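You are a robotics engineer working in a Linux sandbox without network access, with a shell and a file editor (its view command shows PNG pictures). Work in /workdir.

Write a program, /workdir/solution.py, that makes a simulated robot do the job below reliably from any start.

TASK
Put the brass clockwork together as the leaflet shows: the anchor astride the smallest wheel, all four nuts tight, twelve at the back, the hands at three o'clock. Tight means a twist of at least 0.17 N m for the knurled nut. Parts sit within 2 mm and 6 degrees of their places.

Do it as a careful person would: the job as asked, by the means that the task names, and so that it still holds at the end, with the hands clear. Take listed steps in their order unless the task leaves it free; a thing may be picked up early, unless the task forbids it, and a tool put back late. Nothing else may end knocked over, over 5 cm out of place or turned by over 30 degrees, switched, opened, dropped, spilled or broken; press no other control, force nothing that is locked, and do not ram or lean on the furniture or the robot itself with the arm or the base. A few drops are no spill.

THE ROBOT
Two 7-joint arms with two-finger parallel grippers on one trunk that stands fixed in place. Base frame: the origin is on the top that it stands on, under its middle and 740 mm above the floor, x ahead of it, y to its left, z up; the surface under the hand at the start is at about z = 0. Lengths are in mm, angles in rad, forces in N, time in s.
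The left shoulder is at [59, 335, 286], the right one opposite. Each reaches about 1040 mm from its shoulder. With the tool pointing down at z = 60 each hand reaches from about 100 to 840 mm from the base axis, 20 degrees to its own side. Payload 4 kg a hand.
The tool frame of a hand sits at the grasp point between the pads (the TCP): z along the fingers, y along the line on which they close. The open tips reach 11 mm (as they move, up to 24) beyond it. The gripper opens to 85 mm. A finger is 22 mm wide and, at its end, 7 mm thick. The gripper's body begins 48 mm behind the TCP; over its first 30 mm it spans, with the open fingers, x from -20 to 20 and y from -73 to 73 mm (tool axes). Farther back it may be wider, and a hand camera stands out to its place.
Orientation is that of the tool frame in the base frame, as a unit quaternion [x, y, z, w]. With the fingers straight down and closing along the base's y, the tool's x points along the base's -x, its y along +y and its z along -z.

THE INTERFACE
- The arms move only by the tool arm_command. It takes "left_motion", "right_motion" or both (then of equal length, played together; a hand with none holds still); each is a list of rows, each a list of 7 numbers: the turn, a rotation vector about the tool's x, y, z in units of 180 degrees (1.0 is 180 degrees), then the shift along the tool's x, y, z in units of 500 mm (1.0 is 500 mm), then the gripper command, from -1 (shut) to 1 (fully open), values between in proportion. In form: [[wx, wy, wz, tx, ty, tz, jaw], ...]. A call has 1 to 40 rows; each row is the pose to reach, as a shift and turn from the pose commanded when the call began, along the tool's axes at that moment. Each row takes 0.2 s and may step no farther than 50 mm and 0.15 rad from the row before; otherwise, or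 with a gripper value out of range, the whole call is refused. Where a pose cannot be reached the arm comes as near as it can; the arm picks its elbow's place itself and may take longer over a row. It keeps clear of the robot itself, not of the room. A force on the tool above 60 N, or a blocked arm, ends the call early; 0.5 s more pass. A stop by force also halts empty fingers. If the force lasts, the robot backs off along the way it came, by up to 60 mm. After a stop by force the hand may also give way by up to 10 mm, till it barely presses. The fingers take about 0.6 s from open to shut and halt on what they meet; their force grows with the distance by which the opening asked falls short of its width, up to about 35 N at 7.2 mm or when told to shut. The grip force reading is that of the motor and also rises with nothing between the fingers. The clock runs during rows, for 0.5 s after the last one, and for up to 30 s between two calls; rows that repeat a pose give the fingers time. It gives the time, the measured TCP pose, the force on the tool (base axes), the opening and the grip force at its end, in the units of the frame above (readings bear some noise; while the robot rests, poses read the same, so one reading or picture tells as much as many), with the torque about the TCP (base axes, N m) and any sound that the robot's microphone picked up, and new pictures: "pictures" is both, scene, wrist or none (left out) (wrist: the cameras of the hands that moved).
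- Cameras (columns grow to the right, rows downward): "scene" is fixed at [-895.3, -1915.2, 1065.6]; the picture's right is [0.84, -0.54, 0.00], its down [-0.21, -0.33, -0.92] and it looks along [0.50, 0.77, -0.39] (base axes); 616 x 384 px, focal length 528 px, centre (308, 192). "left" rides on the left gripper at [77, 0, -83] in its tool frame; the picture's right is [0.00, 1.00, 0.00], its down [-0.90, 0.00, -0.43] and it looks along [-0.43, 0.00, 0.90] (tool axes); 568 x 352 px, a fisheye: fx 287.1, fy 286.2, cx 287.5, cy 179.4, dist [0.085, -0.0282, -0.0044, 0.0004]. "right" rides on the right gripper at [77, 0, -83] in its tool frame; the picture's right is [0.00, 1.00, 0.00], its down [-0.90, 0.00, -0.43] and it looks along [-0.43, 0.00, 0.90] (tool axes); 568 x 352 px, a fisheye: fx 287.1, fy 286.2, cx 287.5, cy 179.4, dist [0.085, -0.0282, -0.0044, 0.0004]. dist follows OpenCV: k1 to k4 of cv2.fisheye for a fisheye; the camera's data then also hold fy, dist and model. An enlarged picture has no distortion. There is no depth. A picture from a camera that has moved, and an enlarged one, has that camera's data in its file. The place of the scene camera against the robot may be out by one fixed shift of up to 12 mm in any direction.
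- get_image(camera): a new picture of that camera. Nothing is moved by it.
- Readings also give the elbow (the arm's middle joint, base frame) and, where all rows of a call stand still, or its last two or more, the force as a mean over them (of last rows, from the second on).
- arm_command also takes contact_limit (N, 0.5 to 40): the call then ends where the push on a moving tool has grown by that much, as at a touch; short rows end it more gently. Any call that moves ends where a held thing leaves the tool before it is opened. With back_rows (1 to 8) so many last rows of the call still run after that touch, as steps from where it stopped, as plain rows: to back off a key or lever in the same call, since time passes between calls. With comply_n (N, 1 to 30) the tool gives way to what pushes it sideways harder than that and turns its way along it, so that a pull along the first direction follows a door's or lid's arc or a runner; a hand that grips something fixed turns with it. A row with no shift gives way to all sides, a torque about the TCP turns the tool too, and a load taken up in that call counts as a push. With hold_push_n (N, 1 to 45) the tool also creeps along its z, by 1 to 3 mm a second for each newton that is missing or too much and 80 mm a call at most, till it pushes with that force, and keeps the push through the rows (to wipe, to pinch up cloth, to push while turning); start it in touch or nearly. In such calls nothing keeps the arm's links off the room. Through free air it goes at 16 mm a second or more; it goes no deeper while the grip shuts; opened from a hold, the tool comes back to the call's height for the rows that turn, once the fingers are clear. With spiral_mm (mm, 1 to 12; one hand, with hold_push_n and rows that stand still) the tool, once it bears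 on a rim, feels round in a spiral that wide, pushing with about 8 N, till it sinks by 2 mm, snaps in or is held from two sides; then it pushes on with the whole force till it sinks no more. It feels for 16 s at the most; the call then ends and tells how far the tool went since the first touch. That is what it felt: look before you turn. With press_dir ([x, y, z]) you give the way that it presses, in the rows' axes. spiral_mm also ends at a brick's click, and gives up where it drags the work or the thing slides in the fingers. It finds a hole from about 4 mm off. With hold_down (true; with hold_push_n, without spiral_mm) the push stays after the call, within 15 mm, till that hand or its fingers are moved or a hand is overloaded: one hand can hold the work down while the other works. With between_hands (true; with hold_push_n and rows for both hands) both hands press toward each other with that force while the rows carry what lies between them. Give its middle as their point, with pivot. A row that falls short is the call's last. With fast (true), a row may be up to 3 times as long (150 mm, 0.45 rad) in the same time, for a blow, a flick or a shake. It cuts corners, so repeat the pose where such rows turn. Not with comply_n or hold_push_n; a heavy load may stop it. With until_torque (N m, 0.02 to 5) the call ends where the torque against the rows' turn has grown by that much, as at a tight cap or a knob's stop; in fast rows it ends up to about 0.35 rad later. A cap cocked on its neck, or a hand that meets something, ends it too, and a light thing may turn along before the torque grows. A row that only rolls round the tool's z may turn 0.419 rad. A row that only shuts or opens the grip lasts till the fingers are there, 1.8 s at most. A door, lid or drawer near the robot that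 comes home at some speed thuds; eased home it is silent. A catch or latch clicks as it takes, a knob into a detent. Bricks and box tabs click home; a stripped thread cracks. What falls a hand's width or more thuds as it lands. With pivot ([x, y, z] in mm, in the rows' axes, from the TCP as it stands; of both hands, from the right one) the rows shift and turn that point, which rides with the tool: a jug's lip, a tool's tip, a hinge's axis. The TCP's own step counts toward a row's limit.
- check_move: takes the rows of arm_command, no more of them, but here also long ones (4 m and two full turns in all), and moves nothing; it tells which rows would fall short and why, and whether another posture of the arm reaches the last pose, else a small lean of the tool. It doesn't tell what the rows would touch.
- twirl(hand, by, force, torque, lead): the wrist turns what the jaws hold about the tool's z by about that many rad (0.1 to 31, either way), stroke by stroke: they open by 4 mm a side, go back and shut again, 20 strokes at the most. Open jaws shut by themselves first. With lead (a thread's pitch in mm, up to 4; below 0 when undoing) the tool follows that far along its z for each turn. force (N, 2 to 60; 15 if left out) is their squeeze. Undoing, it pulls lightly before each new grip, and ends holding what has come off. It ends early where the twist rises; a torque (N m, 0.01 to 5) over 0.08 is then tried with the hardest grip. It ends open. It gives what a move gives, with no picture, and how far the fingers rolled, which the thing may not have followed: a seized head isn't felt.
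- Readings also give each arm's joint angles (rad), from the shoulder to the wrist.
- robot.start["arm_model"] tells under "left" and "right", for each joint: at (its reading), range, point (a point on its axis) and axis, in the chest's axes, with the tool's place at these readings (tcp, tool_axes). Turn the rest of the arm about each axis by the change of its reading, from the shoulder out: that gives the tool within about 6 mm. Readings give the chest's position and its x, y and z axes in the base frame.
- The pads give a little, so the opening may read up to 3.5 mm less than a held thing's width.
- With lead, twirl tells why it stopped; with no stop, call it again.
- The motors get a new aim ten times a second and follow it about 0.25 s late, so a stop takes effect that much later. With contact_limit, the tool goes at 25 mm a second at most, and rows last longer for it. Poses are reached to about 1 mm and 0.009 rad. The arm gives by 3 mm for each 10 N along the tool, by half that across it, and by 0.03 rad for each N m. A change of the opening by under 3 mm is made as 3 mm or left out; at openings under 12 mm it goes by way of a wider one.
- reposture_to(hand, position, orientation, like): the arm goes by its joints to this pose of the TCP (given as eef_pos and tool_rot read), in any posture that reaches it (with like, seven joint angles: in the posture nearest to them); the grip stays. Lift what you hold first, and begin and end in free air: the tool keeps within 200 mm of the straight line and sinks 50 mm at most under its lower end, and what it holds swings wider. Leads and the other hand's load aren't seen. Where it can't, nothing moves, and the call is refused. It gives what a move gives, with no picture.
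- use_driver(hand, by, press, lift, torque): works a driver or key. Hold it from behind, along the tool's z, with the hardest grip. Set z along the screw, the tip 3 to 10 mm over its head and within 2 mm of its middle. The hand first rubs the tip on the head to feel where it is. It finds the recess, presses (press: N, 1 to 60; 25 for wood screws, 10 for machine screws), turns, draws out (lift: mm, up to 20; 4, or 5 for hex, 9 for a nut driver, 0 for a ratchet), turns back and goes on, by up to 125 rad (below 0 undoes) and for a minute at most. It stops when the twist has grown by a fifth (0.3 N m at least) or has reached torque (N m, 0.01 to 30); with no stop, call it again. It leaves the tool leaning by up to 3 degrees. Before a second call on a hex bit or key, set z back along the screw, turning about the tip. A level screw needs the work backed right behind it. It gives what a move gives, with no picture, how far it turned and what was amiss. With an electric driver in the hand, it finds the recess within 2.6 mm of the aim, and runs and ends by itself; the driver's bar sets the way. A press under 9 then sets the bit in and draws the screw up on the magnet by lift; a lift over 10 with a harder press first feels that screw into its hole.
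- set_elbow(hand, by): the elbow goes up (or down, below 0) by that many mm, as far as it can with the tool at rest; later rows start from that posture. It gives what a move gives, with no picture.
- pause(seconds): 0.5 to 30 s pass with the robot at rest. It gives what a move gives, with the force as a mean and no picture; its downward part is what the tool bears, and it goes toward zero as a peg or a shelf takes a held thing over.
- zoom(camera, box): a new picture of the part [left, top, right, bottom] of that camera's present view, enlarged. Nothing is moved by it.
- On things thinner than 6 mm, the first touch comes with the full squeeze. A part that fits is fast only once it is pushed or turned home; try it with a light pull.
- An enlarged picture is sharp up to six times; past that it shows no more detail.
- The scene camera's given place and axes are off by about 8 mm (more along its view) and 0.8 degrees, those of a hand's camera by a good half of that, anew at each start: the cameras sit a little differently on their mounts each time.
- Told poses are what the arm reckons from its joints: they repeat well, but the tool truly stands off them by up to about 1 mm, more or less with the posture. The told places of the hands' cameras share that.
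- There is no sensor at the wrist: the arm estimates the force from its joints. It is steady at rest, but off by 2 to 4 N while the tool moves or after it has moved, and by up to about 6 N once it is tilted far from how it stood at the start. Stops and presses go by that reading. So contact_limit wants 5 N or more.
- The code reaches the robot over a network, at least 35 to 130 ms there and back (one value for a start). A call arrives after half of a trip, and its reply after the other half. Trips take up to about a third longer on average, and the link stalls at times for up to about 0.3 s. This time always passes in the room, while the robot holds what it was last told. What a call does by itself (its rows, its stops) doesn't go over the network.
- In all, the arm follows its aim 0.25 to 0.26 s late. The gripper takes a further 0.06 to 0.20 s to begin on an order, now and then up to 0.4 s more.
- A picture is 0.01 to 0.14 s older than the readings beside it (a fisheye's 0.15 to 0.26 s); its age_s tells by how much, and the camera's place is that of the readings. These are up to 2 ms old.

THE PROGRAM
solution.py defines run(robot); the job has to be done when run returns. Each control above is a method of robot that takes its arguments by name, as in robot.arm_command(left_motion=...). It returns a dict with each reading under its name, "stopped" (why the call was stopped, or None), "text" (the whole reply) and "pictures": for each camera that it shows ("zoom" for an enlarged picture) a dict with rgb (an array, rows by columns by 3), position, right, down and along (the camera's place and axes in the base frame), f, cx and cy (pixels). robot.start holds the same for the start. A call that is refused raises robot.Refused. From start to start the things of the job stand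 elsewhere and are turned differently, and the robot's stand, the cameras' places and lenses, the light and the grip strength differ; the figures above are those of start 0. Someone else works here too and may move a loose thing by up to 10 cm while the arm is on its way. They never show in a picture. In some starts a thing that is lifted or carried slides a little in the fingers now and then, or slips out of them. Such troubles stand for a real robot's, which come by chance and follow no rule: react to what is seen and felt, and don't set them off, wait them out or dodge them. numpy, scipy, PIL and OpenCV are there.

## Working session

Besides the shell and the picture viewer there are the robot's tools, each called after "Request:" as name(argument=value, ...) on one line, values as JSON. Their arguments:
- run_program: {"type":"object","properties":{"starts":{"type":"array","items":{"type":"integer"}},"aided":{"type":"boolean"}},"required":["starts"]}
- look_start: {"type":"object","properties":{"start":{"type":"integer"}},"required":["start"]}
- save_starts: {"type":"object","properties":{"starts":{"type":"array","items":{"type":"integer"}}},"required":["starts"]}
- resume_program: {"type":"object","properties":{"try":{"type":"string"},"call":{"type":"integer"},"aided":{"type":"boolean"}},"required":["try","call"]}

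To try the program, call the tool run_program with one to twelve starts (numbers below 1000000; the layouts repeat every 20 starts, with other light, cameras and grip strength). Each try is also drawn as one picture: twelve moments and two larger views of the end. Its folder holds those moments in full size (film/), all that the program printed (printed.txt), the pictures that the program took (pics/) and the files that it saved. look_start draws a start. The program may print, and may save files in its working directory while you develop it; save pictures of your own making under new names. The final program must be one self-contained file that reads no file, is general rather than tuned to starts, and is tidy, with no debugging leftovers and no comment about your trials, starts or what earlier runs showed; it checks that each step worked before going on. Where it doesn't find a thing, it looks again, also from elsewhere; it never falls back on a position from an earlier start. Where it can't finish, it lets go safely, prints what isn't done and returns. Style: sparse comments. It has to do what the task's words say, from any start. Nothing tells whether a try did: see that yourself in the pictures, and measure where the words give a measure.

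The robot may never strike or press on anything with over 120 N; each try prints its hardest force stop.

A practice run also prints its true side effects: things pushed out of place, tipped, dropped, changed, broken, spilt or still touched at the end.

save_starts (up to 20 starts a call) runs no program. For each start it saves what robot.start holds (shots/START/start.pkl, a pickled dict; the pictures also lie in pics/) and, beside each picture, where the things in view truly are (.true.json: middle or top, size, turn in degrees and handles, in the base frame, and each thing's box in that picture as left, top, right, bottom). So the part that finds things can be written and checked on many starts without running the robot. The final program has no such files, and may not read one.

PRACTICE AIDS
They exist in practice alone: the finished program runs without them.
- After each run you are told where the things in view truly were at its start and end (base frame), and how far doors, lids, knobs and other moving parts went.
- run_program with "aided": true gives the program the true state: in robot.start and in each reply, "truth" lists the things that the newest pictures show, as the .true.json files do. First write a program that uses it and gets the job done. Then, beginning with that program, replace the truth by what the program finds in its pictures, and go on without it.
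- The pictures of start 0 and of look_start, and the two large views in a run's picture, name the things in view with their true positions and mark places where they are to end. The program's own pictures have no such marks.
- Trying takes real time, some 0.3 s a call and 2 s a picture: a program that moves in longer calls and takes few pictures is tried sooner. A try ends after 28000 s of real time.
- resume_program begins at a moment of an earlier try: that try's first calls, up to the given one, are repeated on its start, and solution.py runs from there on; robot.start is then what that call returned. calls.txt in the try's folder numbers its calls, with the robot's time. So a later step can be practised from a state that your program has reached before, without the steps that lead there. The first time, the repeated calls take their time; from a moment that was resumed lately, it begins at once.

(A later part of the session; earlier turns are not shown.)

```bash
cd /workdir && cat src/h_plan.py
```

```text
# ---------------------------------------------------------------- choosing arms, grips and places

class Step:
    """A part and its seat on its host.

    turns: the yaws at which it may sit.
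    guide: what it slides onto; entry: how far above the seat the fit begins.
    """

    def __init__(self, kind, host, seat, turns, guide, entry):
        self.kind, self.host, self.seat, self.turns = kind, host, np.array(seat, float), turns
        self.guide, self.entry = Shape(guide), entry
        self.clear = self.guide.high[2] - seat[2]
        self.part, self.screwed, self.done = None, 0.0, False


def leaflet_steps():
    post = [prism for prism in PLATE.shape.prisms if prism[8] > 3]
    astride = heading(np.subtract(PINS[3], PINS[4]))
    return [*(Step(kind, BLOCK, (*at, DECK), ROUND, pin(at), PIN_TOP - DECK) for kind, at in zip(WHEELS, PINS)),
            Step(ANCHOR, BLOCK, (*PINS[4], DECK), [astride], pin(PINS[4]), PIN_TOP - DECK),
            *(Step(PILLAR, BLOCK, (*at, DECK), ROUND, stud(at), STUD_TOP - DECK) for at in STUDS),
            Step(PLATE, BLOCK, (0, 0, TOP - 2.5), SQUARE, sum(map(stud, STUDS), []), STUD_TOP - TOP + 2.5),
            *(Step(NUT, BLOCK, (*at, TOP), ROUND, stud(at), STUD_TOP - TOP) for at in STUDS),
            Step(DIAL, PLATE, (0, 0, 2.5), [0], post, 12.9),
            Step(HOUR, PLATE, (0, 0, 15.4), [-PI / 2], post, 10.9),
            Step(MINUTE, PLATE, (0, 0, 26.3), [0], post, 10.4)]


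# The tool's pose in the part's frame as the fingers close (at) and once the part has settled in them (held).
Grip = collections.namedtuple('Grip', 'at held width cost family')
SLACK = 12


def pad_pose(hold, lean, beyond, higher):
    """The tool leaning about its closing line, a pad's corner beyond the part's axis; and the length of contact."""
    width, low, high = hold
    R, side = pose(turn=(0, lean, 0))[:3, :3] @ FLIP, -1 if lean < 0 else 1
    corner = np.array([side * (22 * np.cos(lean) - beyond), 0, low + higher - min(1.2, 4 * abs(lean))])
    T = pose(corner - R @ (11 * side, 0, fingertip(width)), R)
    axis = carry(inv(T), np.outer(np.arange(low, high, 0.25), UP))
    return T, 0.25 * ((np.abs(axis[:, 0]) < 11) & (axis[:, 2] < fingertip(width))).sum()


def rests(kind, held, width):
    """Costs and poses, the best first, in which a held part can be put down; a tipped one falls onto its foot."""
    found = []
    for tilt in (0, 0.9, -0.9, 1.1, -1.1, 1.3, -1.3):
        T = pose(turn=tilt * held[:3, 1])
        T = shifted(T, -carry(T, kind.shape.middle) * (1, 1, 0) - lowest([(kind.shape, T)]) * UP)
        drop = max(0, 1.2 - lowest([(gripper(width), T @ held)]))
        if drop < 3.5:
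            found.append((5 * abs(tilt) + 1.5 * (1 + (T @ held)[2, 2]) + drop, shifted(T, drop * UP)))
    return sorted(found, key=lambda rest: rest[0])


@functools.lru_cache(None)
def grips(kind, last):
    """Ways to take a part; the last grip, which seats it, stands nearly upright on it."""
    sides = [(np.eye(4), kind.hold)] + ([(kind.flip, kind.under)] if kind.under and not last else [])
    ways = [(0, 11, 0)] + [(lean, 14, 0) for lean in (0.15, -0.15, 0.3, -0.3)]
    if not last:
        ways += itertools.product(np.outer(np.arange(0.45, 1.55, 0.15), (1, -1)).ravel(), (4.5, 7.5, 11, 15), (0, 7))
    skews = (0, 0.17, -0.17, 0.35, -0.35, 0.52) if kind.faces == 6 and not last else (0,)
    found = []
    for family, ((frame, hold), way) in enumerate(itertools.product(sides, ways)):
        T, contact = pad_pose(hold, *way)
        label = np.eye(4) if kind.reversible else frame
        onward = [(0, None)] if last else rests(kind, label @ T, hold[0])
        if contact < 5.5 or not onward:
            continue
        for roll in np.arange(kind.faces) * 2 * PI / kind.faces:
            if roll == 0 or kind.period > PI / 3:
                opened, shut = (clearance([(gripper(hold[0] + more), frame @ yawed(roll) @ T)], [(kind.shape, np.eye(4))], 2)
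                                for more in (SLACK, 1.4))
            if min(opened, shut) > 0.2:
                cost = (5 if last else 1) * abs(way[0]) + 1.5 * ramp(contact, 13, 5) + ramp(opened, 2, 0.2) + onward[0][0]
                found += [Grip(frame @ yawed(roll + skew) @ T, label @ yawed(roll) @ T, hold[0], cost + 2 * abs(skew), family)
                          for skew in skews]
    return found


class Planner(Bench):
    def seats(self, step):
        return self.one(step.host).T @ np.array([yawed(turn, step.seat) for turn in step.turns])

    def cheapest(self, offers, price, tries=1500):
        """The cheapest of (bound, ...) offers by a price that is never below the bound, and that price."""
        offers = [(offer[0], offer[0] + self.shake * self.random.random(), offer[1:])
                  for offer in offers if np.isfinite(offer[0])]
        best, choice = np.inf, None
        for bound, shaken, offer in sorted(offers, key=lambda offer: offer[1])[:tries]:
            if shaken >= 0.8 * best:
                break
            cost = price(*offer) + shaken - bound
            if cost < best:
                best, choice = cost, offer
        return best, choice

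    def effort(self, arm, T, width, without, floor=0.0):
        """How awkward it is to come to T with the fingers round this width, and to leave; infinite if it cannot be."""
        if lowest([(gripper(width), T)]) < floor + 0.8:
            return np.inf
        line = [T @ pose((0, 0, -back)) for back in (0, 18, 45)] + [shifted(T, 25 * UP), shifted(T, 65 * UP)]
        cost = arm.strain(line).max() + 2 * sum(norm(gap(T, P) * GRAIN) < 100 for P in arm.mishaps)
        if not np.isfinite(cost):
            return np.inf
        hands = [(gripper(width + SLACK), P) for P in line[:3 if T[2, 2] < -0.99 else 5]]
        near = clearance(hands, self.bodies(*without), 10)
        if near < 1.5:
            return np.inf
        tall = min(clearance(hands, self.tall(arm), 35), clearance(arm.limbs(T), self.fixed(arm), 25) + 10)
        return np.inf if tall < 16 else cost + 2 * ramp(near, 10, 1.5) + 2 * ramp(tall, 35, 16)

    def taking(self, arm, thing, grip):
        without = [thing, self.one(REST)] if thing.kind is PLATE else [thing]
        return self.effort(arm, thing.T @ grip.at, grip.width, without, np.clip(lowest([thing.body]), -2, 3))

    def best_goal(self, arm, thing, held, width, goals, costs=0.0):
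        """The cost and the goal of the handiest way to put a held thing down; costs are those of the goals."""
        costs = costs + np.zeros(len(goals))
        bounds = costs + arm.strain(goals @ held)
        cost, choice = self.cheapest(((bounds[k], k) for k in np.argsort(bounds)[:60]),
                                     lambda k: costs[k] + self.effort(arm, goals[k] @ held, width, [thing]))
        return cost, None if choice is None else goals[choice[0]]

    def finishes(self, thing, step):
        """Each arm and grip that can seat the part, after the cost of doing so."""
        seats, costs, found = self.seats(step), {}, []
        for arm, (n, grip) in itertools.product(self.arms, enumerate(grips(step.kind, True))):
            key = arm, grip.family if len(seats) > 1 else n
            if key not in costs:
                costs[key] = self.best_goal(arm, thing, grip.held, grip.width, seats)[0]
            if np.isfinite(costs[key]):
                found.append((costs[key] + grip.cost, arm, grip))
        return sorted(found, key=lambda finish: finish[0])

    def free_places(self, thing, step):
        """Upright poses on bare places of the table, and what it costs to bring the part there and on to its seat."""
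        radius, seat = thing.kind.radius, self.seats(step)[0, :3, 3]
        spots = np.array([(x, y, 0.0) for x in range(100, 800, 35) for y in range(-700, 701, 35)
                          if self.on_table((x, y)) > radius + 60])
        room = np.min([shape.distance(carry(inv(T), spots + z * UP)) for z in (5, 35)
                       for shape, T in self.bodies(thing) + self.fixed()], axis=0) - radius
        spots, room = spots[room > 20], room[room > 20]
        costs = (norm(spots - thing.middle, axis=1) + 0.5 * norm(spots - seat, axis=1)) / 400 + 2 * ramp(room, 90, 20)
        places = np.array([yawed(turn, spot) for spot in spots for turn in ROUND]).reshape(-1, 4, 4)
        onward = np.full(len(places), 8.0)
        for cost, arm, grip in self.finishes(thing, step):
            if grip.family == 0 or len(step.turns) == 1:
                onward = np.minimum(onward, cost + arm.strain(places @ grip.at))
        return places, np.repeat(costs, len(ROUND)) + onward

    def best_rest(self, arm, thing, held, width, places, costs):
        """The cost and the goal of the handiest way to put a held part on one of the places."""
        for extra, rest in rests(thing.kind, held, width)[:3]:
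            if tilt_of(rest) < 0.1 or arm.load or tilt_of(thing.T) > 0.15:
                cost, goal = self.best_goal(arm, thing, held, width, places @ rest, costs + extra)
                if goal is not None:
                    return cost, goal
        return np.inf, None

    def plan_direct(self, thing, step):
        offers = [(cost + arm.strain(thing.T @ grip.at), arm, grip, cost) for cost, arm, grip in self.finishes(thing, step)]
        return self.cheapest(offers, lambda arm, grip, cost: cost + self.taking(arm, thing, grip))

    def plan_relay(self, thing, step):
        """An arm and a grip that put a part on a handier spot, and upright if that can be done in one go."""
        table, places, onward = grips(thing.kind, False), self.free_places(thing, step), {}
        least = places[1].min(initial=np.inf)

        def price(arm, grip):
            key = arm, grip.family
            cost = self.taking(arm, thing, grip) if np.isfinite(onward.get(key, 0)) else np.inf
            if np.isfinite(cost) and key not in onward:
                onward[key] = self.best_rest(arm, thing, grip.held, grip.width, *places)[0] - least
            return cost + grip.cost + onward.get(key, 0)

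        poses = thing.T @ np.array([grip.at for grip in table])
        offers = [(strain + grip.cost, arm, grip) for arm in self.arms for strain, grip, T in zip(arm.strain(poses), table, poses)
                  if np.isfinite(strain) and lowest([(gripper(grip.width), T)]) > -1]
        cost, choice = self.cheapest(offers, price)
        return cost + least, choice

    def plan(self, thing, step):
        """The arm, its grip, and whether that grip is the last."""
        cost, direct = self.plan_direct(thing, step)
        relay_cost, relay = self.plan_relay(thing, step) if cost > 6 else (np.inf, None)
        print(f'plan {thing.kind.name}: direct {cost:.1f} relay {relay_cost:.1f}')  # dev
        if not (direct or relay):
            raise Setback(f'no grip on the {thing.kind.name}')
        return (*direct[:2], True) if cost <= relay_cost else (*relay, False)

    def turning_ways(self, block, turn):
        """Costs, lifts and free ways for the block: out to where there is room, round, and back to near its place."""
        scene, shifts = self.bodies(block) + self.fixed(), [(0, 0), *itertools.product((15, 30, 50, 75, 105), ROUND[::2])]
        for lift, share, (out, angle) in itertools.product((8, 22, 66), (1, 0.5), shifts):
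            way = [nudged(block.T, np.r_[s * out * flat(angle), 0, 0, 0]) for s in (0, 0.3, 0.6)]
            way += [nudged(block.T, np.r_[out * flat(angle), 0, 0, s * share * turn]) for s in np.linspace(0, 1, 15)]
            room = clearance([(BLOCK.shape, shifted(T, (lift + z) * UP)) for T in way[1:] for z in (-4, 8)], scene, 12)
            if room < 3 or self.on_table(way[-1][:3, 3]) < 110 or (lift > 8 and out > 75):
                continue
            for stay in {0, min(out, 40)}:
                back = [shifted(way[-1], s * (stay - out) * flat(angle)) for s in (0.3, 0.6, 1)]
                left = clearance([(BLOCK.shape, T) for T in back], scene)
                if left > 4:
                    cost = lift / 6 + out / 50 + 6 * (1 - share) + 4 * ramp(room, 12, 3) + 2 * ramp(left, 30, 4)
                    yield cost, lift, np.array(way + back)

    def plan_turn(self, block, turn):
        """An arm, its grip across two pins, the block's way round and its lift."""
        pairs, offers = [], []
        for k, roll in itertools.product((0, 2, 3, 4), (PI / 2, -PI / 2)):
            across = np.r_[PINS[k], 0]
            width = norm(across) + 5.2
            T = pose(across / 2 + (DECK + 9 + fingertip(width)) * UP, pointing_down(heading(across) + roll))
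            if clearance([(gripper(width + SLACK), T)], [(BLOCK.shape, np.eye(4))], 5) > 3:
                pairs.append(Grip(T, T, width, (62 - width) / 8, k))
        for cost, lift, way in self.turning_ways(block, turn):
            tops = carry(way[-1], [(*at, TOP) for at in STUDS + PINS])
            reach = np.min([arm.strain([pose(top, pointing_down(heading(top - arm.base))) for top in tops])
                            for arm in self.arms], axis=0)
            for arm, grip in itertools.product(self.arms, pairs):
                total = cost + 2 * min(reach.max(), 5) + grip.cost
                offers.append((total + arm.strain(way @ grip.at).max(), arm, grip, way, lift, total))
        choice = self.cheapest(offers, lambda arm, grip, way, lift, total: total + max(
            self.effort(arm, T @ grip.at, grip.width, [block]) for T in way[::4]))[1]
        if choice is None:
            raise Setback('there is no room to turn the block')
        return choice[:4]
```

```bash
cd /workdir && cat src/i_job.py
```

```text
# ---------------------------------------------------------------- the job

THREAD, PITCH, TIGHT = 6.4, 1.0, 0.3
TIME_LIMIT = 7000


class Job(Planner):
    def __init__(self, robot):
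        super().__init__(robot)
        self.steps = leaflet_steps()

    # Looking at parts

    def look_at(self, arm, thing):
        return arm.look(thing.middle, max(45, 1.15 * thing.kind.shape.radius + 8))

    def refine(self, arm, thing, views, T, spread, reach):
        """A fit of the part from the pose T, searching its edges within reach mm."""
        pixels = reach * views[-1].f / norm(views[-1].eye - thing.middle)
        found = fit(views, thing.kind.shape, T, spread, self.backdrop(arm, thing),
                    np.r_[np.geomspace(max(3, pixels), 2.5, 5 if pixels > 6 else 3), 2.5])
        if not thing.kind.period:
            found.T = nudged(T, np.r_[gap(T, found.T)[:3], swing(T[:3, 2], found.T[:3, 2])])
        return found

    def fit_resting(self, arm, thing, views, T, reach):
        """Fits a part in the views, level if it may be, and then sideways in the last one alone."""
        found = self.refine(arm, thing, views, T, (4, 4, 4, 0.08, 0.08, 0.1), reach)
        if abs(found.T[2, 2]) > 0.988:
            level = self.refine(arm, thing, views, levelled(found.T), (4, 4, 2, 1e-4, 1e-4, 0.1), 1)
            found = level if level.share > found.share - 0.05 else found
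        return self.refine(arm, thing, views[-1:], found.T, (0.5, 0.5, 0.05, 1e-4, 1e-4, 0.005), 1) if views[1:] else found

    def examine(self, arm, thing, views, reach=3.0):
        """Refines the pose of a resting part; tells whether it is there."""
        kind = thing.kind
        found = self.fit_resting(arm, thing, views, thing.T, reach)
        if found.share < 0.7 and kind.under and not kind.reversible:
            T = flipped(kind, found.T, views[-1].eye, self.ground(thing.middle))
            over = self.fit_resting(arm, thing, views, T, reach)
            print(f'flip test {found.share:.2f} {over.share:.2f}')  # dev
            found = over if over.share > found.share + 0.1 else found
        presence = views[-1].presence(kind.shape, found.T, self.backdrop(arm, thing))
        print(f'{kind.name}: share {found.share:.2f} presence {presence or -1:.2f} tilt {tilt_of(found.T):.3f} moved', gap(thing.T, found.T) * (1, 1, 1, 1e3, 1e3, 1e3))  # dev
        if found.share < 0.45 or (presence is not None and presence < 0.25):
            return False
        thing.T, thing.score = found.T, max(thing.score, found.share + 0.1)
        if kind is DIAL:
            self.find_twelve(thing, views)
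        return True

    def find_twelve(self, dial, views):
        """Turns the dial's frame so that its y points to the red mark."""
        patch = np.dstack([*np.mgrid[-3:4, 49:58], np.full((7, 9), 3)]).reshape(-1, 3)
        red = np.zeros(4)
        for view, k in itertools.product(views, range(4)):
            uv = view.project(carry(dial.T @ yawed(SQUARE[k]), patch))
            red[k] += (view.sample(view.paints[..., RED], uv[None]) * view.shows(uv)).mean()
        if red.max() > max(0.12, 3 * np.sort(red)[2]):
            dial.T, dial.oriented = dial.T @ yawed(SQUARE[red.argmax()]), True

    def locate(self, kind):
        """A loose part of this kind, looked for until it is found."""
        for again, scale in enumerate((0.8, 0.62, 1)):
            loose = [thing for thing in self.all_of(kind) if not thing.seated]
            if any(thing.score >= SURE for thing in loose) or (loose and (again or self.shake < 1.5)):
                return min(loose, key=lambda thing: norm(thing.middle - self.one(BLOCK).middle) + 1000 * (thing.score < SURE)
                           + 300 * self.shake * self.random.random())
            self.survey([kind], scale)
        raise Setback(f'the {kind.name} is nowhere in sight')

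    def lose(self, thing, why):
        if thing in self.things:
            self.things.remove(thing)
        self.search_near(thing.middle * (1, 1, 0), [thing.kind])
        raise Setback(f'the {thing.kind.name} {why}')

    def take_stock(self, arm, thing):
        """Looks at a part with all that lies round it, then at the part alone; gives that view."""
        self.discover(arm, arm.look(thing.middle, 130))
        if thing in self.things:
            view = self.look_at(arm, thing)
            if self.examine(arm, thing, [view], 5):
                return view
        self.lose(thing, 'is not where it was')

    def gauge(self, arm):
        """Measures how the part sits in the fingers, also after it has slid or swung there; tells whether it could."""
        thing = arm.load
        views = [self.look_at(arm, thing)]
        best = self.refine(arm, thing, views, thing.T, (1, 1, 0.3, 5e-4, 5e-4, 0.03), 1.5)
        plain, about = best.share, pose((0, 0, fingertip(arm.opening) - 6))
        for pitch, slide in itertools.product((0, 0.1, -0.1, 0.25, -0.25, 0.45, -0.45, 0.7, -0.7, 1, -1), (0, 3, 7)):
            T = arm.tool @ about @ pose((0, 0, slide), (0, pitch, 0)) @ inv(about) @ arm.load_in_tool
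            found = self.refine(arm, thing, views, T, (2, 2, 2, 0.05, 0.05, 0.05), 3)
            if found.share > max(best.share + 0.2 * abs(pitch), plain + 0.05):
                best = found
            if best.share > (0.62 if abs(pitch) < 0.3 else 0.5):
                break
        print(f'{thing.kind.name} in hand: share {plain:.2f} {best.share:.2f} moved', gap(arm.load_in_tool, inv(arm.tool) @ best.T) * (1, 1, 1, 1e3, 1e3, 1e3))  # dev
        if best.share > 0.35:
            thing.T, arm.load_in_tool = best.T, inv(arm.tool) @ best.T
        return best.share > 0.35

    def sight_seat(self, arm, step):
        """Measures the host and then the guide itself; gives the shift of the guide on the host."""
        host = self.one(step.host)
        top = carry(host.T, step.seat + step.clear * UP)
        view = arm.look(top, 150 if step.kind is PLATE else 60)
        found = fit_about(5, [view], *host.body, (3, 3, 0.5, 1e-4, 1e-4, 0.02), self.backdrop(arm, host), (14, 8, 5, 3, 2, 2))
        print(f'{host.kind.name}: share {found.share:.2f} moved', gap(host.T, found.T) * (1, 1, 1, 1e3, 1e3, 1e3))  # dev
        if found.share < 0.45:
            self.track_block()
            raise Setback('the block was not where it had been')
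        self.shift_work(found.T @ inv(host.T))
        if step.kind is PLATE:
            return np.eye(4)
        found = fit([arm.look(top - 10 * UP, 25)], step.guide, host.T, (0.4, 0.4, 0.2, 1e-4, 1e-4, 0.002),
                    self.backdrop(arm), (5, 3, 2))
        print(f'guide: share {found.share:.2f} moved', gap(host.T, found.T) * (1, 1, 1, 1e3, 1e3, 1e3))  # dev
        return found.T @ inv(host.T) if found.share > 0.5 else np.eye(4)

    # Taking and putting down

    def stand_off(self, arm, T, offsets):
        """Goes to the first free one of these offsets from T, given along the tool's axes."""
        for offset in offsets:
            P = T @ pose(offset)
            if arm.reaches(P) and self.room(arm, P) > 4 and lowest(arm.hand(P)) > 15:
                return self.travel(arm, P)
        raise Setback('there is no room to look')

    def approach(self, thing, step):
        """Brings a hand before a part, measuring it from two places; gives the plan that holds in the end."""
        far = [(x, y, -z) for z in (90, 140, 60) for x, y in ((-55, 35), (-55, -35), (0, 55), (0, -55), (40, 0), (0, 0))]
        near = [(0, 0, -z) for z in (32, 45, 60, 80)]
        plan, views = self.plan(thing, step), []
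        for _ in range(6):
            arm, grip, last = plan
            T = thing.T @ grip.at
            arm.set_fingers(grip.width + SLACK)
            self.stand_off(arm, T, near if views else far)
            if not views:
                views = [self.take_stock(arm, thing)]
            else:
                views = [views[0], self.look_at(arm, thing)]
                if not self.examine(arm, thing, views):
                    self.lose(thing, 'is not where it was')
            good = norm(gap(T, thing.T @ grip.at)[3:]) < 0.2 and np.isfinite(self.taking(arm, thing, grip))
            if good and last:
                good = thing.oriented and np.isfinite(self.best_goal(arm, thing, grip.held, grip.width, self.seats(step))[0])
            if good and views[1:]:
                return plan
            if not good:
                plan = self.plan(thing, step)
                views = views if plan[0] is arm else []
        raise Setback(f'the {thing.kind.name} gives no steady grip')

    def close_on(self, arm, thing, grip, back):
        """Comes from this far back along the fingers and shuts them; tells whether they hold the thing."""
        T = thing.T @ grip.at
        before = T @ pose((0, 0, -back))
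        arm.move(before)
        if not arm.send(straight(before, T, 4) + [T] * 2, contact_limit=8) or norm(gap(arm.tool, T)[:3]) < 2.5:
            arm.settle(T, 0.9)
            arm.set_fingers(0)
            print('gripped', arm.opening, arm.reading('finger_force'), arm.reading('wrist_force'), gap(arm.tool, T))  # dev
            if grip.width - 6 < arm.opening < grip.width + 2:
                miss = (gap(arm.tool, T)[:3] @ T[:3, :3]) * (1, 0, 1)
                arm.load, arm.load_in_tool, arm.load_width = thing, pose(miss) @ inv(grip.held), grip.width
                return True
            arm.set_fingers(grip.width + SLACK)
        print('missed', gap(arm.tool, T))  # dev
        arm.mishaps.append(T)
        arm.move(before)
        return False

    def fetch(self, step):
        """Ends with a part for this step held upright and gives the arm."""
        for _ in range(5):
            thing = self.locate(step.kind)
            if thing.score < SURE or self.shake > 0.5:
                self.take_stock(self.visit(thing.middle, 240), thing)
            arm, grip, last = self.approach(thing, step)
            print(f'grip: {arm.side} last {last} lean {tilt_of(grip.held @ pose(turn=FLIP)):.2f} tool {tilt_of(thing.T @ grip.at @ pose(turn=FLIP)):.2f}')  # dev
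            if not self.close_on(arm, thing, grip, max(20, thing.kind.hold[2] - thing.kind.hold[1] + 5)):
                self.withdraw(arm)
                self.lose(thing, 'is not where the fingers went')
            self.withdraw(arm, 30)
            if last:
                return arm
            self.set_aside(arm, step)
        raise Setback(f'the {step.kind.name} does not come to hand')

    def lower(self, arm, goal, marks, force=6):
        """Goes down onto a goal by the heights above it; gives the height at which it touched or ended."""
        stop = arm.send([shifted(goal, z * UP) for z in marks], contact_limit=force)
        print('lowered', bool(stop), gap(goal, arm.tool), arm.reading('wrist_force'))  # dev
        return arm.tool[2, 3] - goal[2, 3]

    def feel(self, arm, goal):
        """Feels round for the hole from where the part bears; gives the height that is left."""
        arm.send([arm.tool] * 3, hold_push_n=8, spiral_mm=3, press_dir=(-arm.tool[2, :3]).tolist())
        print('felt', gap(goal, arm.tool), arm.reading('wrist_force'), [l for l in arm.readings['text'].split('\n') if not l.startswith(('left', 'right', 'chest', 'time', 'head'))])  # dev
        return arm.tool[2, 3] - goal[2, 3]

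    def let_go(self, arm, thing):
        arm.load = None
        arm.set_fingers(arm.load_width + 9)
        back = arm.tool @ pose((0, 0, -15 if arm.tool[2, 2] < -0.9 else -35))
        arm.follow([arm.tool, back, shifted(back, (thing.kind.hold[2] - thing.kind.hold[1] + 7) * UP)])

    def set_aside(self, arm, step):
        """Puts the held part on a free spot, upright if the grip allows."""
        thing = arm.load
        for _ in range(3):
            held = inv(arm.load_in_tool)
            goal = self.best_rest(arm, thing, held, arm.load_width, *self.free_places(thing, step))[1]
            if goal is None:
                break
            self.travel(arm, shifted(goal @ held, 55 * UP))
            margin = 8 if self.gauge(arm) else 25
            if norm(gap(held, inv(arm.load_in_tool))[3:]) > 0.15:
                continue
            T = goal @ inv(arm.load_in_tool)
            T = shifted(T, max(0, 1 - lowest(arm.hand(T)[:1])) * UP)
            arm.move(shifted(T, margin * UP))
            self.lower(arm, T, np.r_[np.arange(margin - 1, 4, -2), np.arange(4, -4, -0.8)])
            self.let_go(arm, thing)
            if tilt_of(goal) > 0.1 or margin > 8:
                self.things.remove(thing)
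                self.search_near(thing.middle * (1, 1, 0), [thing.kind])
            return
        raise Setback(f'there is no spot for the {thing.kind.name}')

    # The steps

    def insert(self, arm, step):
        """Brings the held part down onto its seat, or a nut onto its thread."""
        thing, seats = arm.load, self.seats(step)
        back = 0 if thing.kind is PLATE else thing.kind.radius + 12
        rise = max(step.clear, STUD_TOP + 4 - seats[0, 2, 3]) + 10
        for _ in range(2):
            held = inv(arm.load_in_tool)
            turning = np.array([0.15 * norm(gap(arm.tool, seat @ held)[3:]) for seat in seats])
            seat = self.best_goal(arm, thing, held, arm.load_width, seats, turning)[1] if held[2, 2] < -0.9 else None
            if seat is None:
                break
            self.stand_off(arm, seat @ held, [(-back, 0, -rise), (0, back, -rise), (0, -back, -rise),
                                              (-back, 0, -rise - 20), (0, 0, -rise - 30)])
            if not self.gauge(arm):
                raise Setback(f'the {thing.kind.name} does not sit in the fingers as it should')
            if norm(gap(held, inv(arm.load_in_tool))[3:]) < 0.08:
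                on_host = inv(self.one(step.host).T) @ seat
                seat = self.sight_seat(arm, step) @ self.one(step.host).T @ on_host
                return self.slide_home(arm, step, seat, rise)
        self.set_aside(arm, step)
        raise Setback(f'the {thing.kind.name} needs another grip')

    def slide_home(self, arm, step, seat, rise):
        T = seat @ inv(arm.load_in_tool)
        arm.follow([arm.tool, shifted(T, rise * UP), shifted(T, (step.clear + 3) * UP)])
        arm.settle(shifted(T, (step.clear + 3) * UP), 0.5)
        marks = np.r_[np.arange(step.clear + 2, step.entry + 2, -4), np.arange(step.entry + 2, step.entry - 4, -1),
                      np.arange(step.entry - 4, 3, -4), np.arange(3, -4, -0.8)]
        home = 3.5 + THREAD * (step.kind is NUT)
        with contextlib.suppress(Slip):
            height = self.lower(arm, T, marks)
            if height > max(home, step.entry - 5):
                height = self.feel(arm, T)
            if home < height < step.entry - 3:
                T = pose(np.r_[arm.tool[:2, 3], T[2, 3]], T[:3, :3])
                height = self.lower(arm, T, marks[marks < height], 12)
            if height > home + 0.7:
                raise Setback(f'the {step.kind.name} does not go home')

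    def sits_right(self, arm, thing, step):
        """Looks at a part on its seat, from a second place if need be; tells whether it sits as it should."""
        seat = min(self.seats(step), key=lambda seat: norm(gap(seat, thing.T)[3:]))
        if step.kind is NUT:
            seat = shifted(seat, max(0, THREAD - step.screwed * PITCH / 2 / PI) * UP)
        expected = pose(seat[:3, 3], levelled(thing.T)[:3, :3])
        for again in (False, True):
            thing.T = expected
            arm = self.visit(thing.middle, 190) if again else arm
            there = self.examine(arm, thing, [self.look_at(arm, thing)])
            miss = gap(seat, thing.T)
            print('confirm', miss)  # dev
            if (there and norm(miss[:2]) < 3 and abs(miss[2]) < 4 and tilt_of(thing.T) < 0.1
                    and (len(step.turns) > 4 or abs(miss[5]) < 0.075)):
                thing.T = pose(np.r_[thing.T[:2, 3], seat[2, 3]], levelled(thing.T)[:3, :3])
                return True
        if not there:
            self.lose(thing, 'is not on its seat')
        return False

    def assemble(self, step):
        arm = next((arm for arm in self.arms if arm.load), None) or self.fetch(step)
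        thing = arm.load
        self.insert(arm, step)
        self.let_go(arm, thing)
        if not self.sits_right(arm, thing, step):
            raise Setback(f'the {thing.kind.name} sits amiss')
        if thing.kind is PLATE:
            thing.T = squared(thing.T, self.one(BLOCK).T)
        thing.seated, step.part = True, thing

    def review(self, step):
        """Makes sure that a part still sits right, and seats it anew if not."""
        if step.part:
            thing, arm = step.part, self.visit(step.part.middle, 190)
            thing.seated, step.part = False, None
            if self.sits_right(arm, thing, step):
                thing.seated, step.part = True, thing
                return
        self.assemble(step)

    def tighten(self, step):
        """Runs a nut that sits on its thread down and twists it tight."""
        nut, grip = step.part, grips(NUT, True)[0]
        seats = self.seats(step)
        offers = [(*self.best_goal(arm, nut, grip.held, grip.width, seats,
                                   np.array([norm(gap(arm.tool, seat @ grip.held) * GRAIN) / 600 for seat in seats])), arm)
                  for arm in self.arms]
        _, seat, arm = min(offers, key=lambda offer: offer[0])
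        if seat is None:
            raise Setback('the nut is out of reach')
        arm.set_fingers(grip.width + 9)
        self.stand_off(arm, seat @ grip.held, [(0, 0, -z) for z in (38, 50, 65)])
        self.make_way(arm, [seat @ yawed(turn) @ grip.held for turn in ROUND[::2]])
        if not self.examine(arm, nut, [self.look_at(arm, nut)]):
            self.track_block()
            raise Setback('the nut is not where it was')
        full = 2 * PI * THREAD / PITCH
        for _ in range(6):
            left = max(0, full - step.screwed)
            nut.T = pose(np.r_[nut.T[:2, 3], seat[2, 3] + left * PITCH / 2 / PI], seat[:3, :3])
            T = pose(carry(nut.T, grip.held[:3, 3]) + 2 * UP, pointing_down(heading(arm.tool[:3, 0])))
            arm.move(T)
            reply = arm.call('twirl', hand=arm.side, by=float(min(16, left + 6)), force=15, lead=PITCH,
                             torque=TIGHT if step.screwed < full + 6 else 0.75 * TIGHT)
            print('twirl', reply['fingers rolled'], reply['stopped'], gap(T, arm.tool), arm.reading('joint angles'), [l for l in arm.readings['text'].split('\n') if not l.startswith(('left', 'right', 'chest', 'time', 'head'))])  # dev
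            arm.width = arm.opening
            step.screwed += reply['fingers rolled']
            if 'torque asked for' in (reply['stopped'] or '') and step.screwed > 0.7 * full:
                nut.T = pose(np.r_[nut.T[:2, 3], seat[2, 3]], seat[:3, :3])
                return self.withdraw(arm, 30)
        raise Setback('the nut does not get tight')

    def sight_block(self, arm):
        """Measures the bare block; tells whether it stands level."""
        block = self.one(BLOCK)
        found = self.fit_block(arm, arm.look(block.middle, 135))
        print(f'block: share {found.share:.2f} moved', gap(block.T, found.T) * (1, 1, 1, 1e3, 1e3, 1e3))  # dev
        if found.share < 0.55:
            self.track_block()
            raise Setback('the block was not where it had been')
        block.T = yawed(heading(found.T[:3, 0]), np.r_[found.T[:2, 3], np.clip(found.T[2, 3], -3, 3)])
        return tilt_of(found.T) < 0.02

    def face_leaflet(self):
        """Turns the bare block until its twelve o'clock side is at the back, where the leaflet stands."""
        block = self.one(BLOCK)
        for tries in range(4):
            turn = wrap(heading(self.wall[0][1][:3, 0]) - heading(block.T[:3, 1])) if self.wall else 0
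            if abs(turn) < 0.25 and not (tries or self.shake):
                return
            arm = self.visit(block.middle, 320)
            level = self.sight_block(arm)
            self.discover(arm, arm.look(block.middle, 230))
            turn = wrap(heading(self.wall[0][1][:3, 0]) - heading(block.T[:3, 1]))
            if abs(turn) < 0.25 and level:
                return
            self.turn_block(block, *self.plan_turn(block, turn))
        raise Setback('the block does not come round')

    def turn_block(self, block, arm, grip, way, lift):
        print(f'turn: {arm.side} pins {grip.family} lift {lift}', gap(way[0], way[3])[:2], gap(way[0], way[-1]))  # dev
        arm.set_fingers(grip.width + SLACK)
        self.stand_off(arm, way[0] @ grip.at, [(0, 0, -z) for z in (75, 95)])
        self.make_way(arm, list(way @ grip.at))
        self.sight_block(arm)
        if norm(gap(way[0], block.T) * GRAIN) > 12 or not self.close_on(arm, block, grip, 45):
            raise Setback('the block is not where it was')
        line = pose(gap(way[0] @ grip.at, arm.tool)[:3] + lift * UP) @ way @ grip.at
        try:
            arm.move(line[0])
            arm.follow([arm.tool, *line[1:]])
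        finally:
            arm.load = None
            if not arm.empty:
                self.lower(arm, arm.tool, -np.arange(1, lift + 12, 1.5), 11)
            block.T = yawed(heading(block.T[:3, 0]), np.r_[block.T[:2, 3], way[0, 2, 3]])
            arm.set_fingers(grip.width + SLACK)
            self.withdraw(arm, 60)

    # Keeping on

    def prepare(self):
        if self.one(BLOCK):
            self.track_block()
        else:
            self.get_bearings()
        for arm in self.arms:
            if not arm.calibrated:
                self.calibrate(arm)
        self.survey(KINDS)

    def recover(self, step, attempt):
        """Gets back to a state from which the step can be begun again."""
        for arm in self.arms:
            thing = arm.load
            if thing and arm.empty:
                arm.load = None
                self.things.remove(thing)
                self.withdraw(arm)
                self.search_near(thing.middle * (1, 1, 0), [thing.kind])
            else:
                self.withdraw(arm)
                if thing and attempt % 3 == 0:
                    self.set_aside(arm, step)

    def persist(self, action, *step, attempts=15):
        """Tries an action until it works, with more variety from try to try."""
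        for attempt in range(attempts):
            if self.readings['time'] > TIME_LIMIT:
                raise Setback('time is up')
            self.shake = min(attempt, 5) / 2
            try:
                if attempt:
                    self.recover(next(iter(step), None), attempt)
                return action(*step)
            except (Setback, np.linalg.LinAlgError) as setback:
                print(f'Setback: {setback}')
        raise Setback('too many setbacks')

    def get_ready(self):
        self.persist(self.prepare, attempts=8)
        with contextlib.suppress(Setback):
            self.persist(self.face_leaflet, attempts=6)

    def fasten(self, step):
        if not step.screwed:
            self.review(step)
        self.tighten(step)

    def do(self, step):
        """Does a step, after going once more over what its part will cover."""
        for earlier in self.steps:
            if step.kind is PLATE and earlier.kind is ANCHOR:
                self.persist(self.review, earlier)
            if step.kind is DIAL and earlier.kind is NUT:
                self.persist(self.tighten, earlier, attempts=3)
        self.persist(self.fasten if step.kind is NUT else self.assemble, step)
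        step.done = True

    def stand_down(self):
        """Puts down what is still held and takes both hands clear of the work."""
        step = next((step for step in self.steps if not step.done), None)
        for arm in self.arms:
            with contextlib.suppress(Setback):
                self.withdraw(arm)
                if arm.load:
                    self.set_aside(arm, step)
            with contextlib.suppress(Setback):
                if arm.load and not arm.empty:
                    self.lower(arm, arm.tool, -np.arange(2, lowest(arm.hand()) + 4, 2))
                    self.let_go(arm, arm.load)
            arm.load = None
            with contextlib.suppress(Setback):
                self.withdraw(arm, 60)
                if lowest(arm.hand()) < 200:
                    self.travel(arm, next(self.perches(arm), arm.tool))


def run(robot):
    job = Job(robot)
    try:
        job.get_ready()
        for step in job.steps:
            job.do(step)
    except Setback as setback:
        print(f'Giving up: {setback}')
    job.stand_down()
    undone = [step.kind.name for step in job.steps if not step.done]
    print('Not done: ' + ', '.join(undone) if undone else 'The clockwork is together.')
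```

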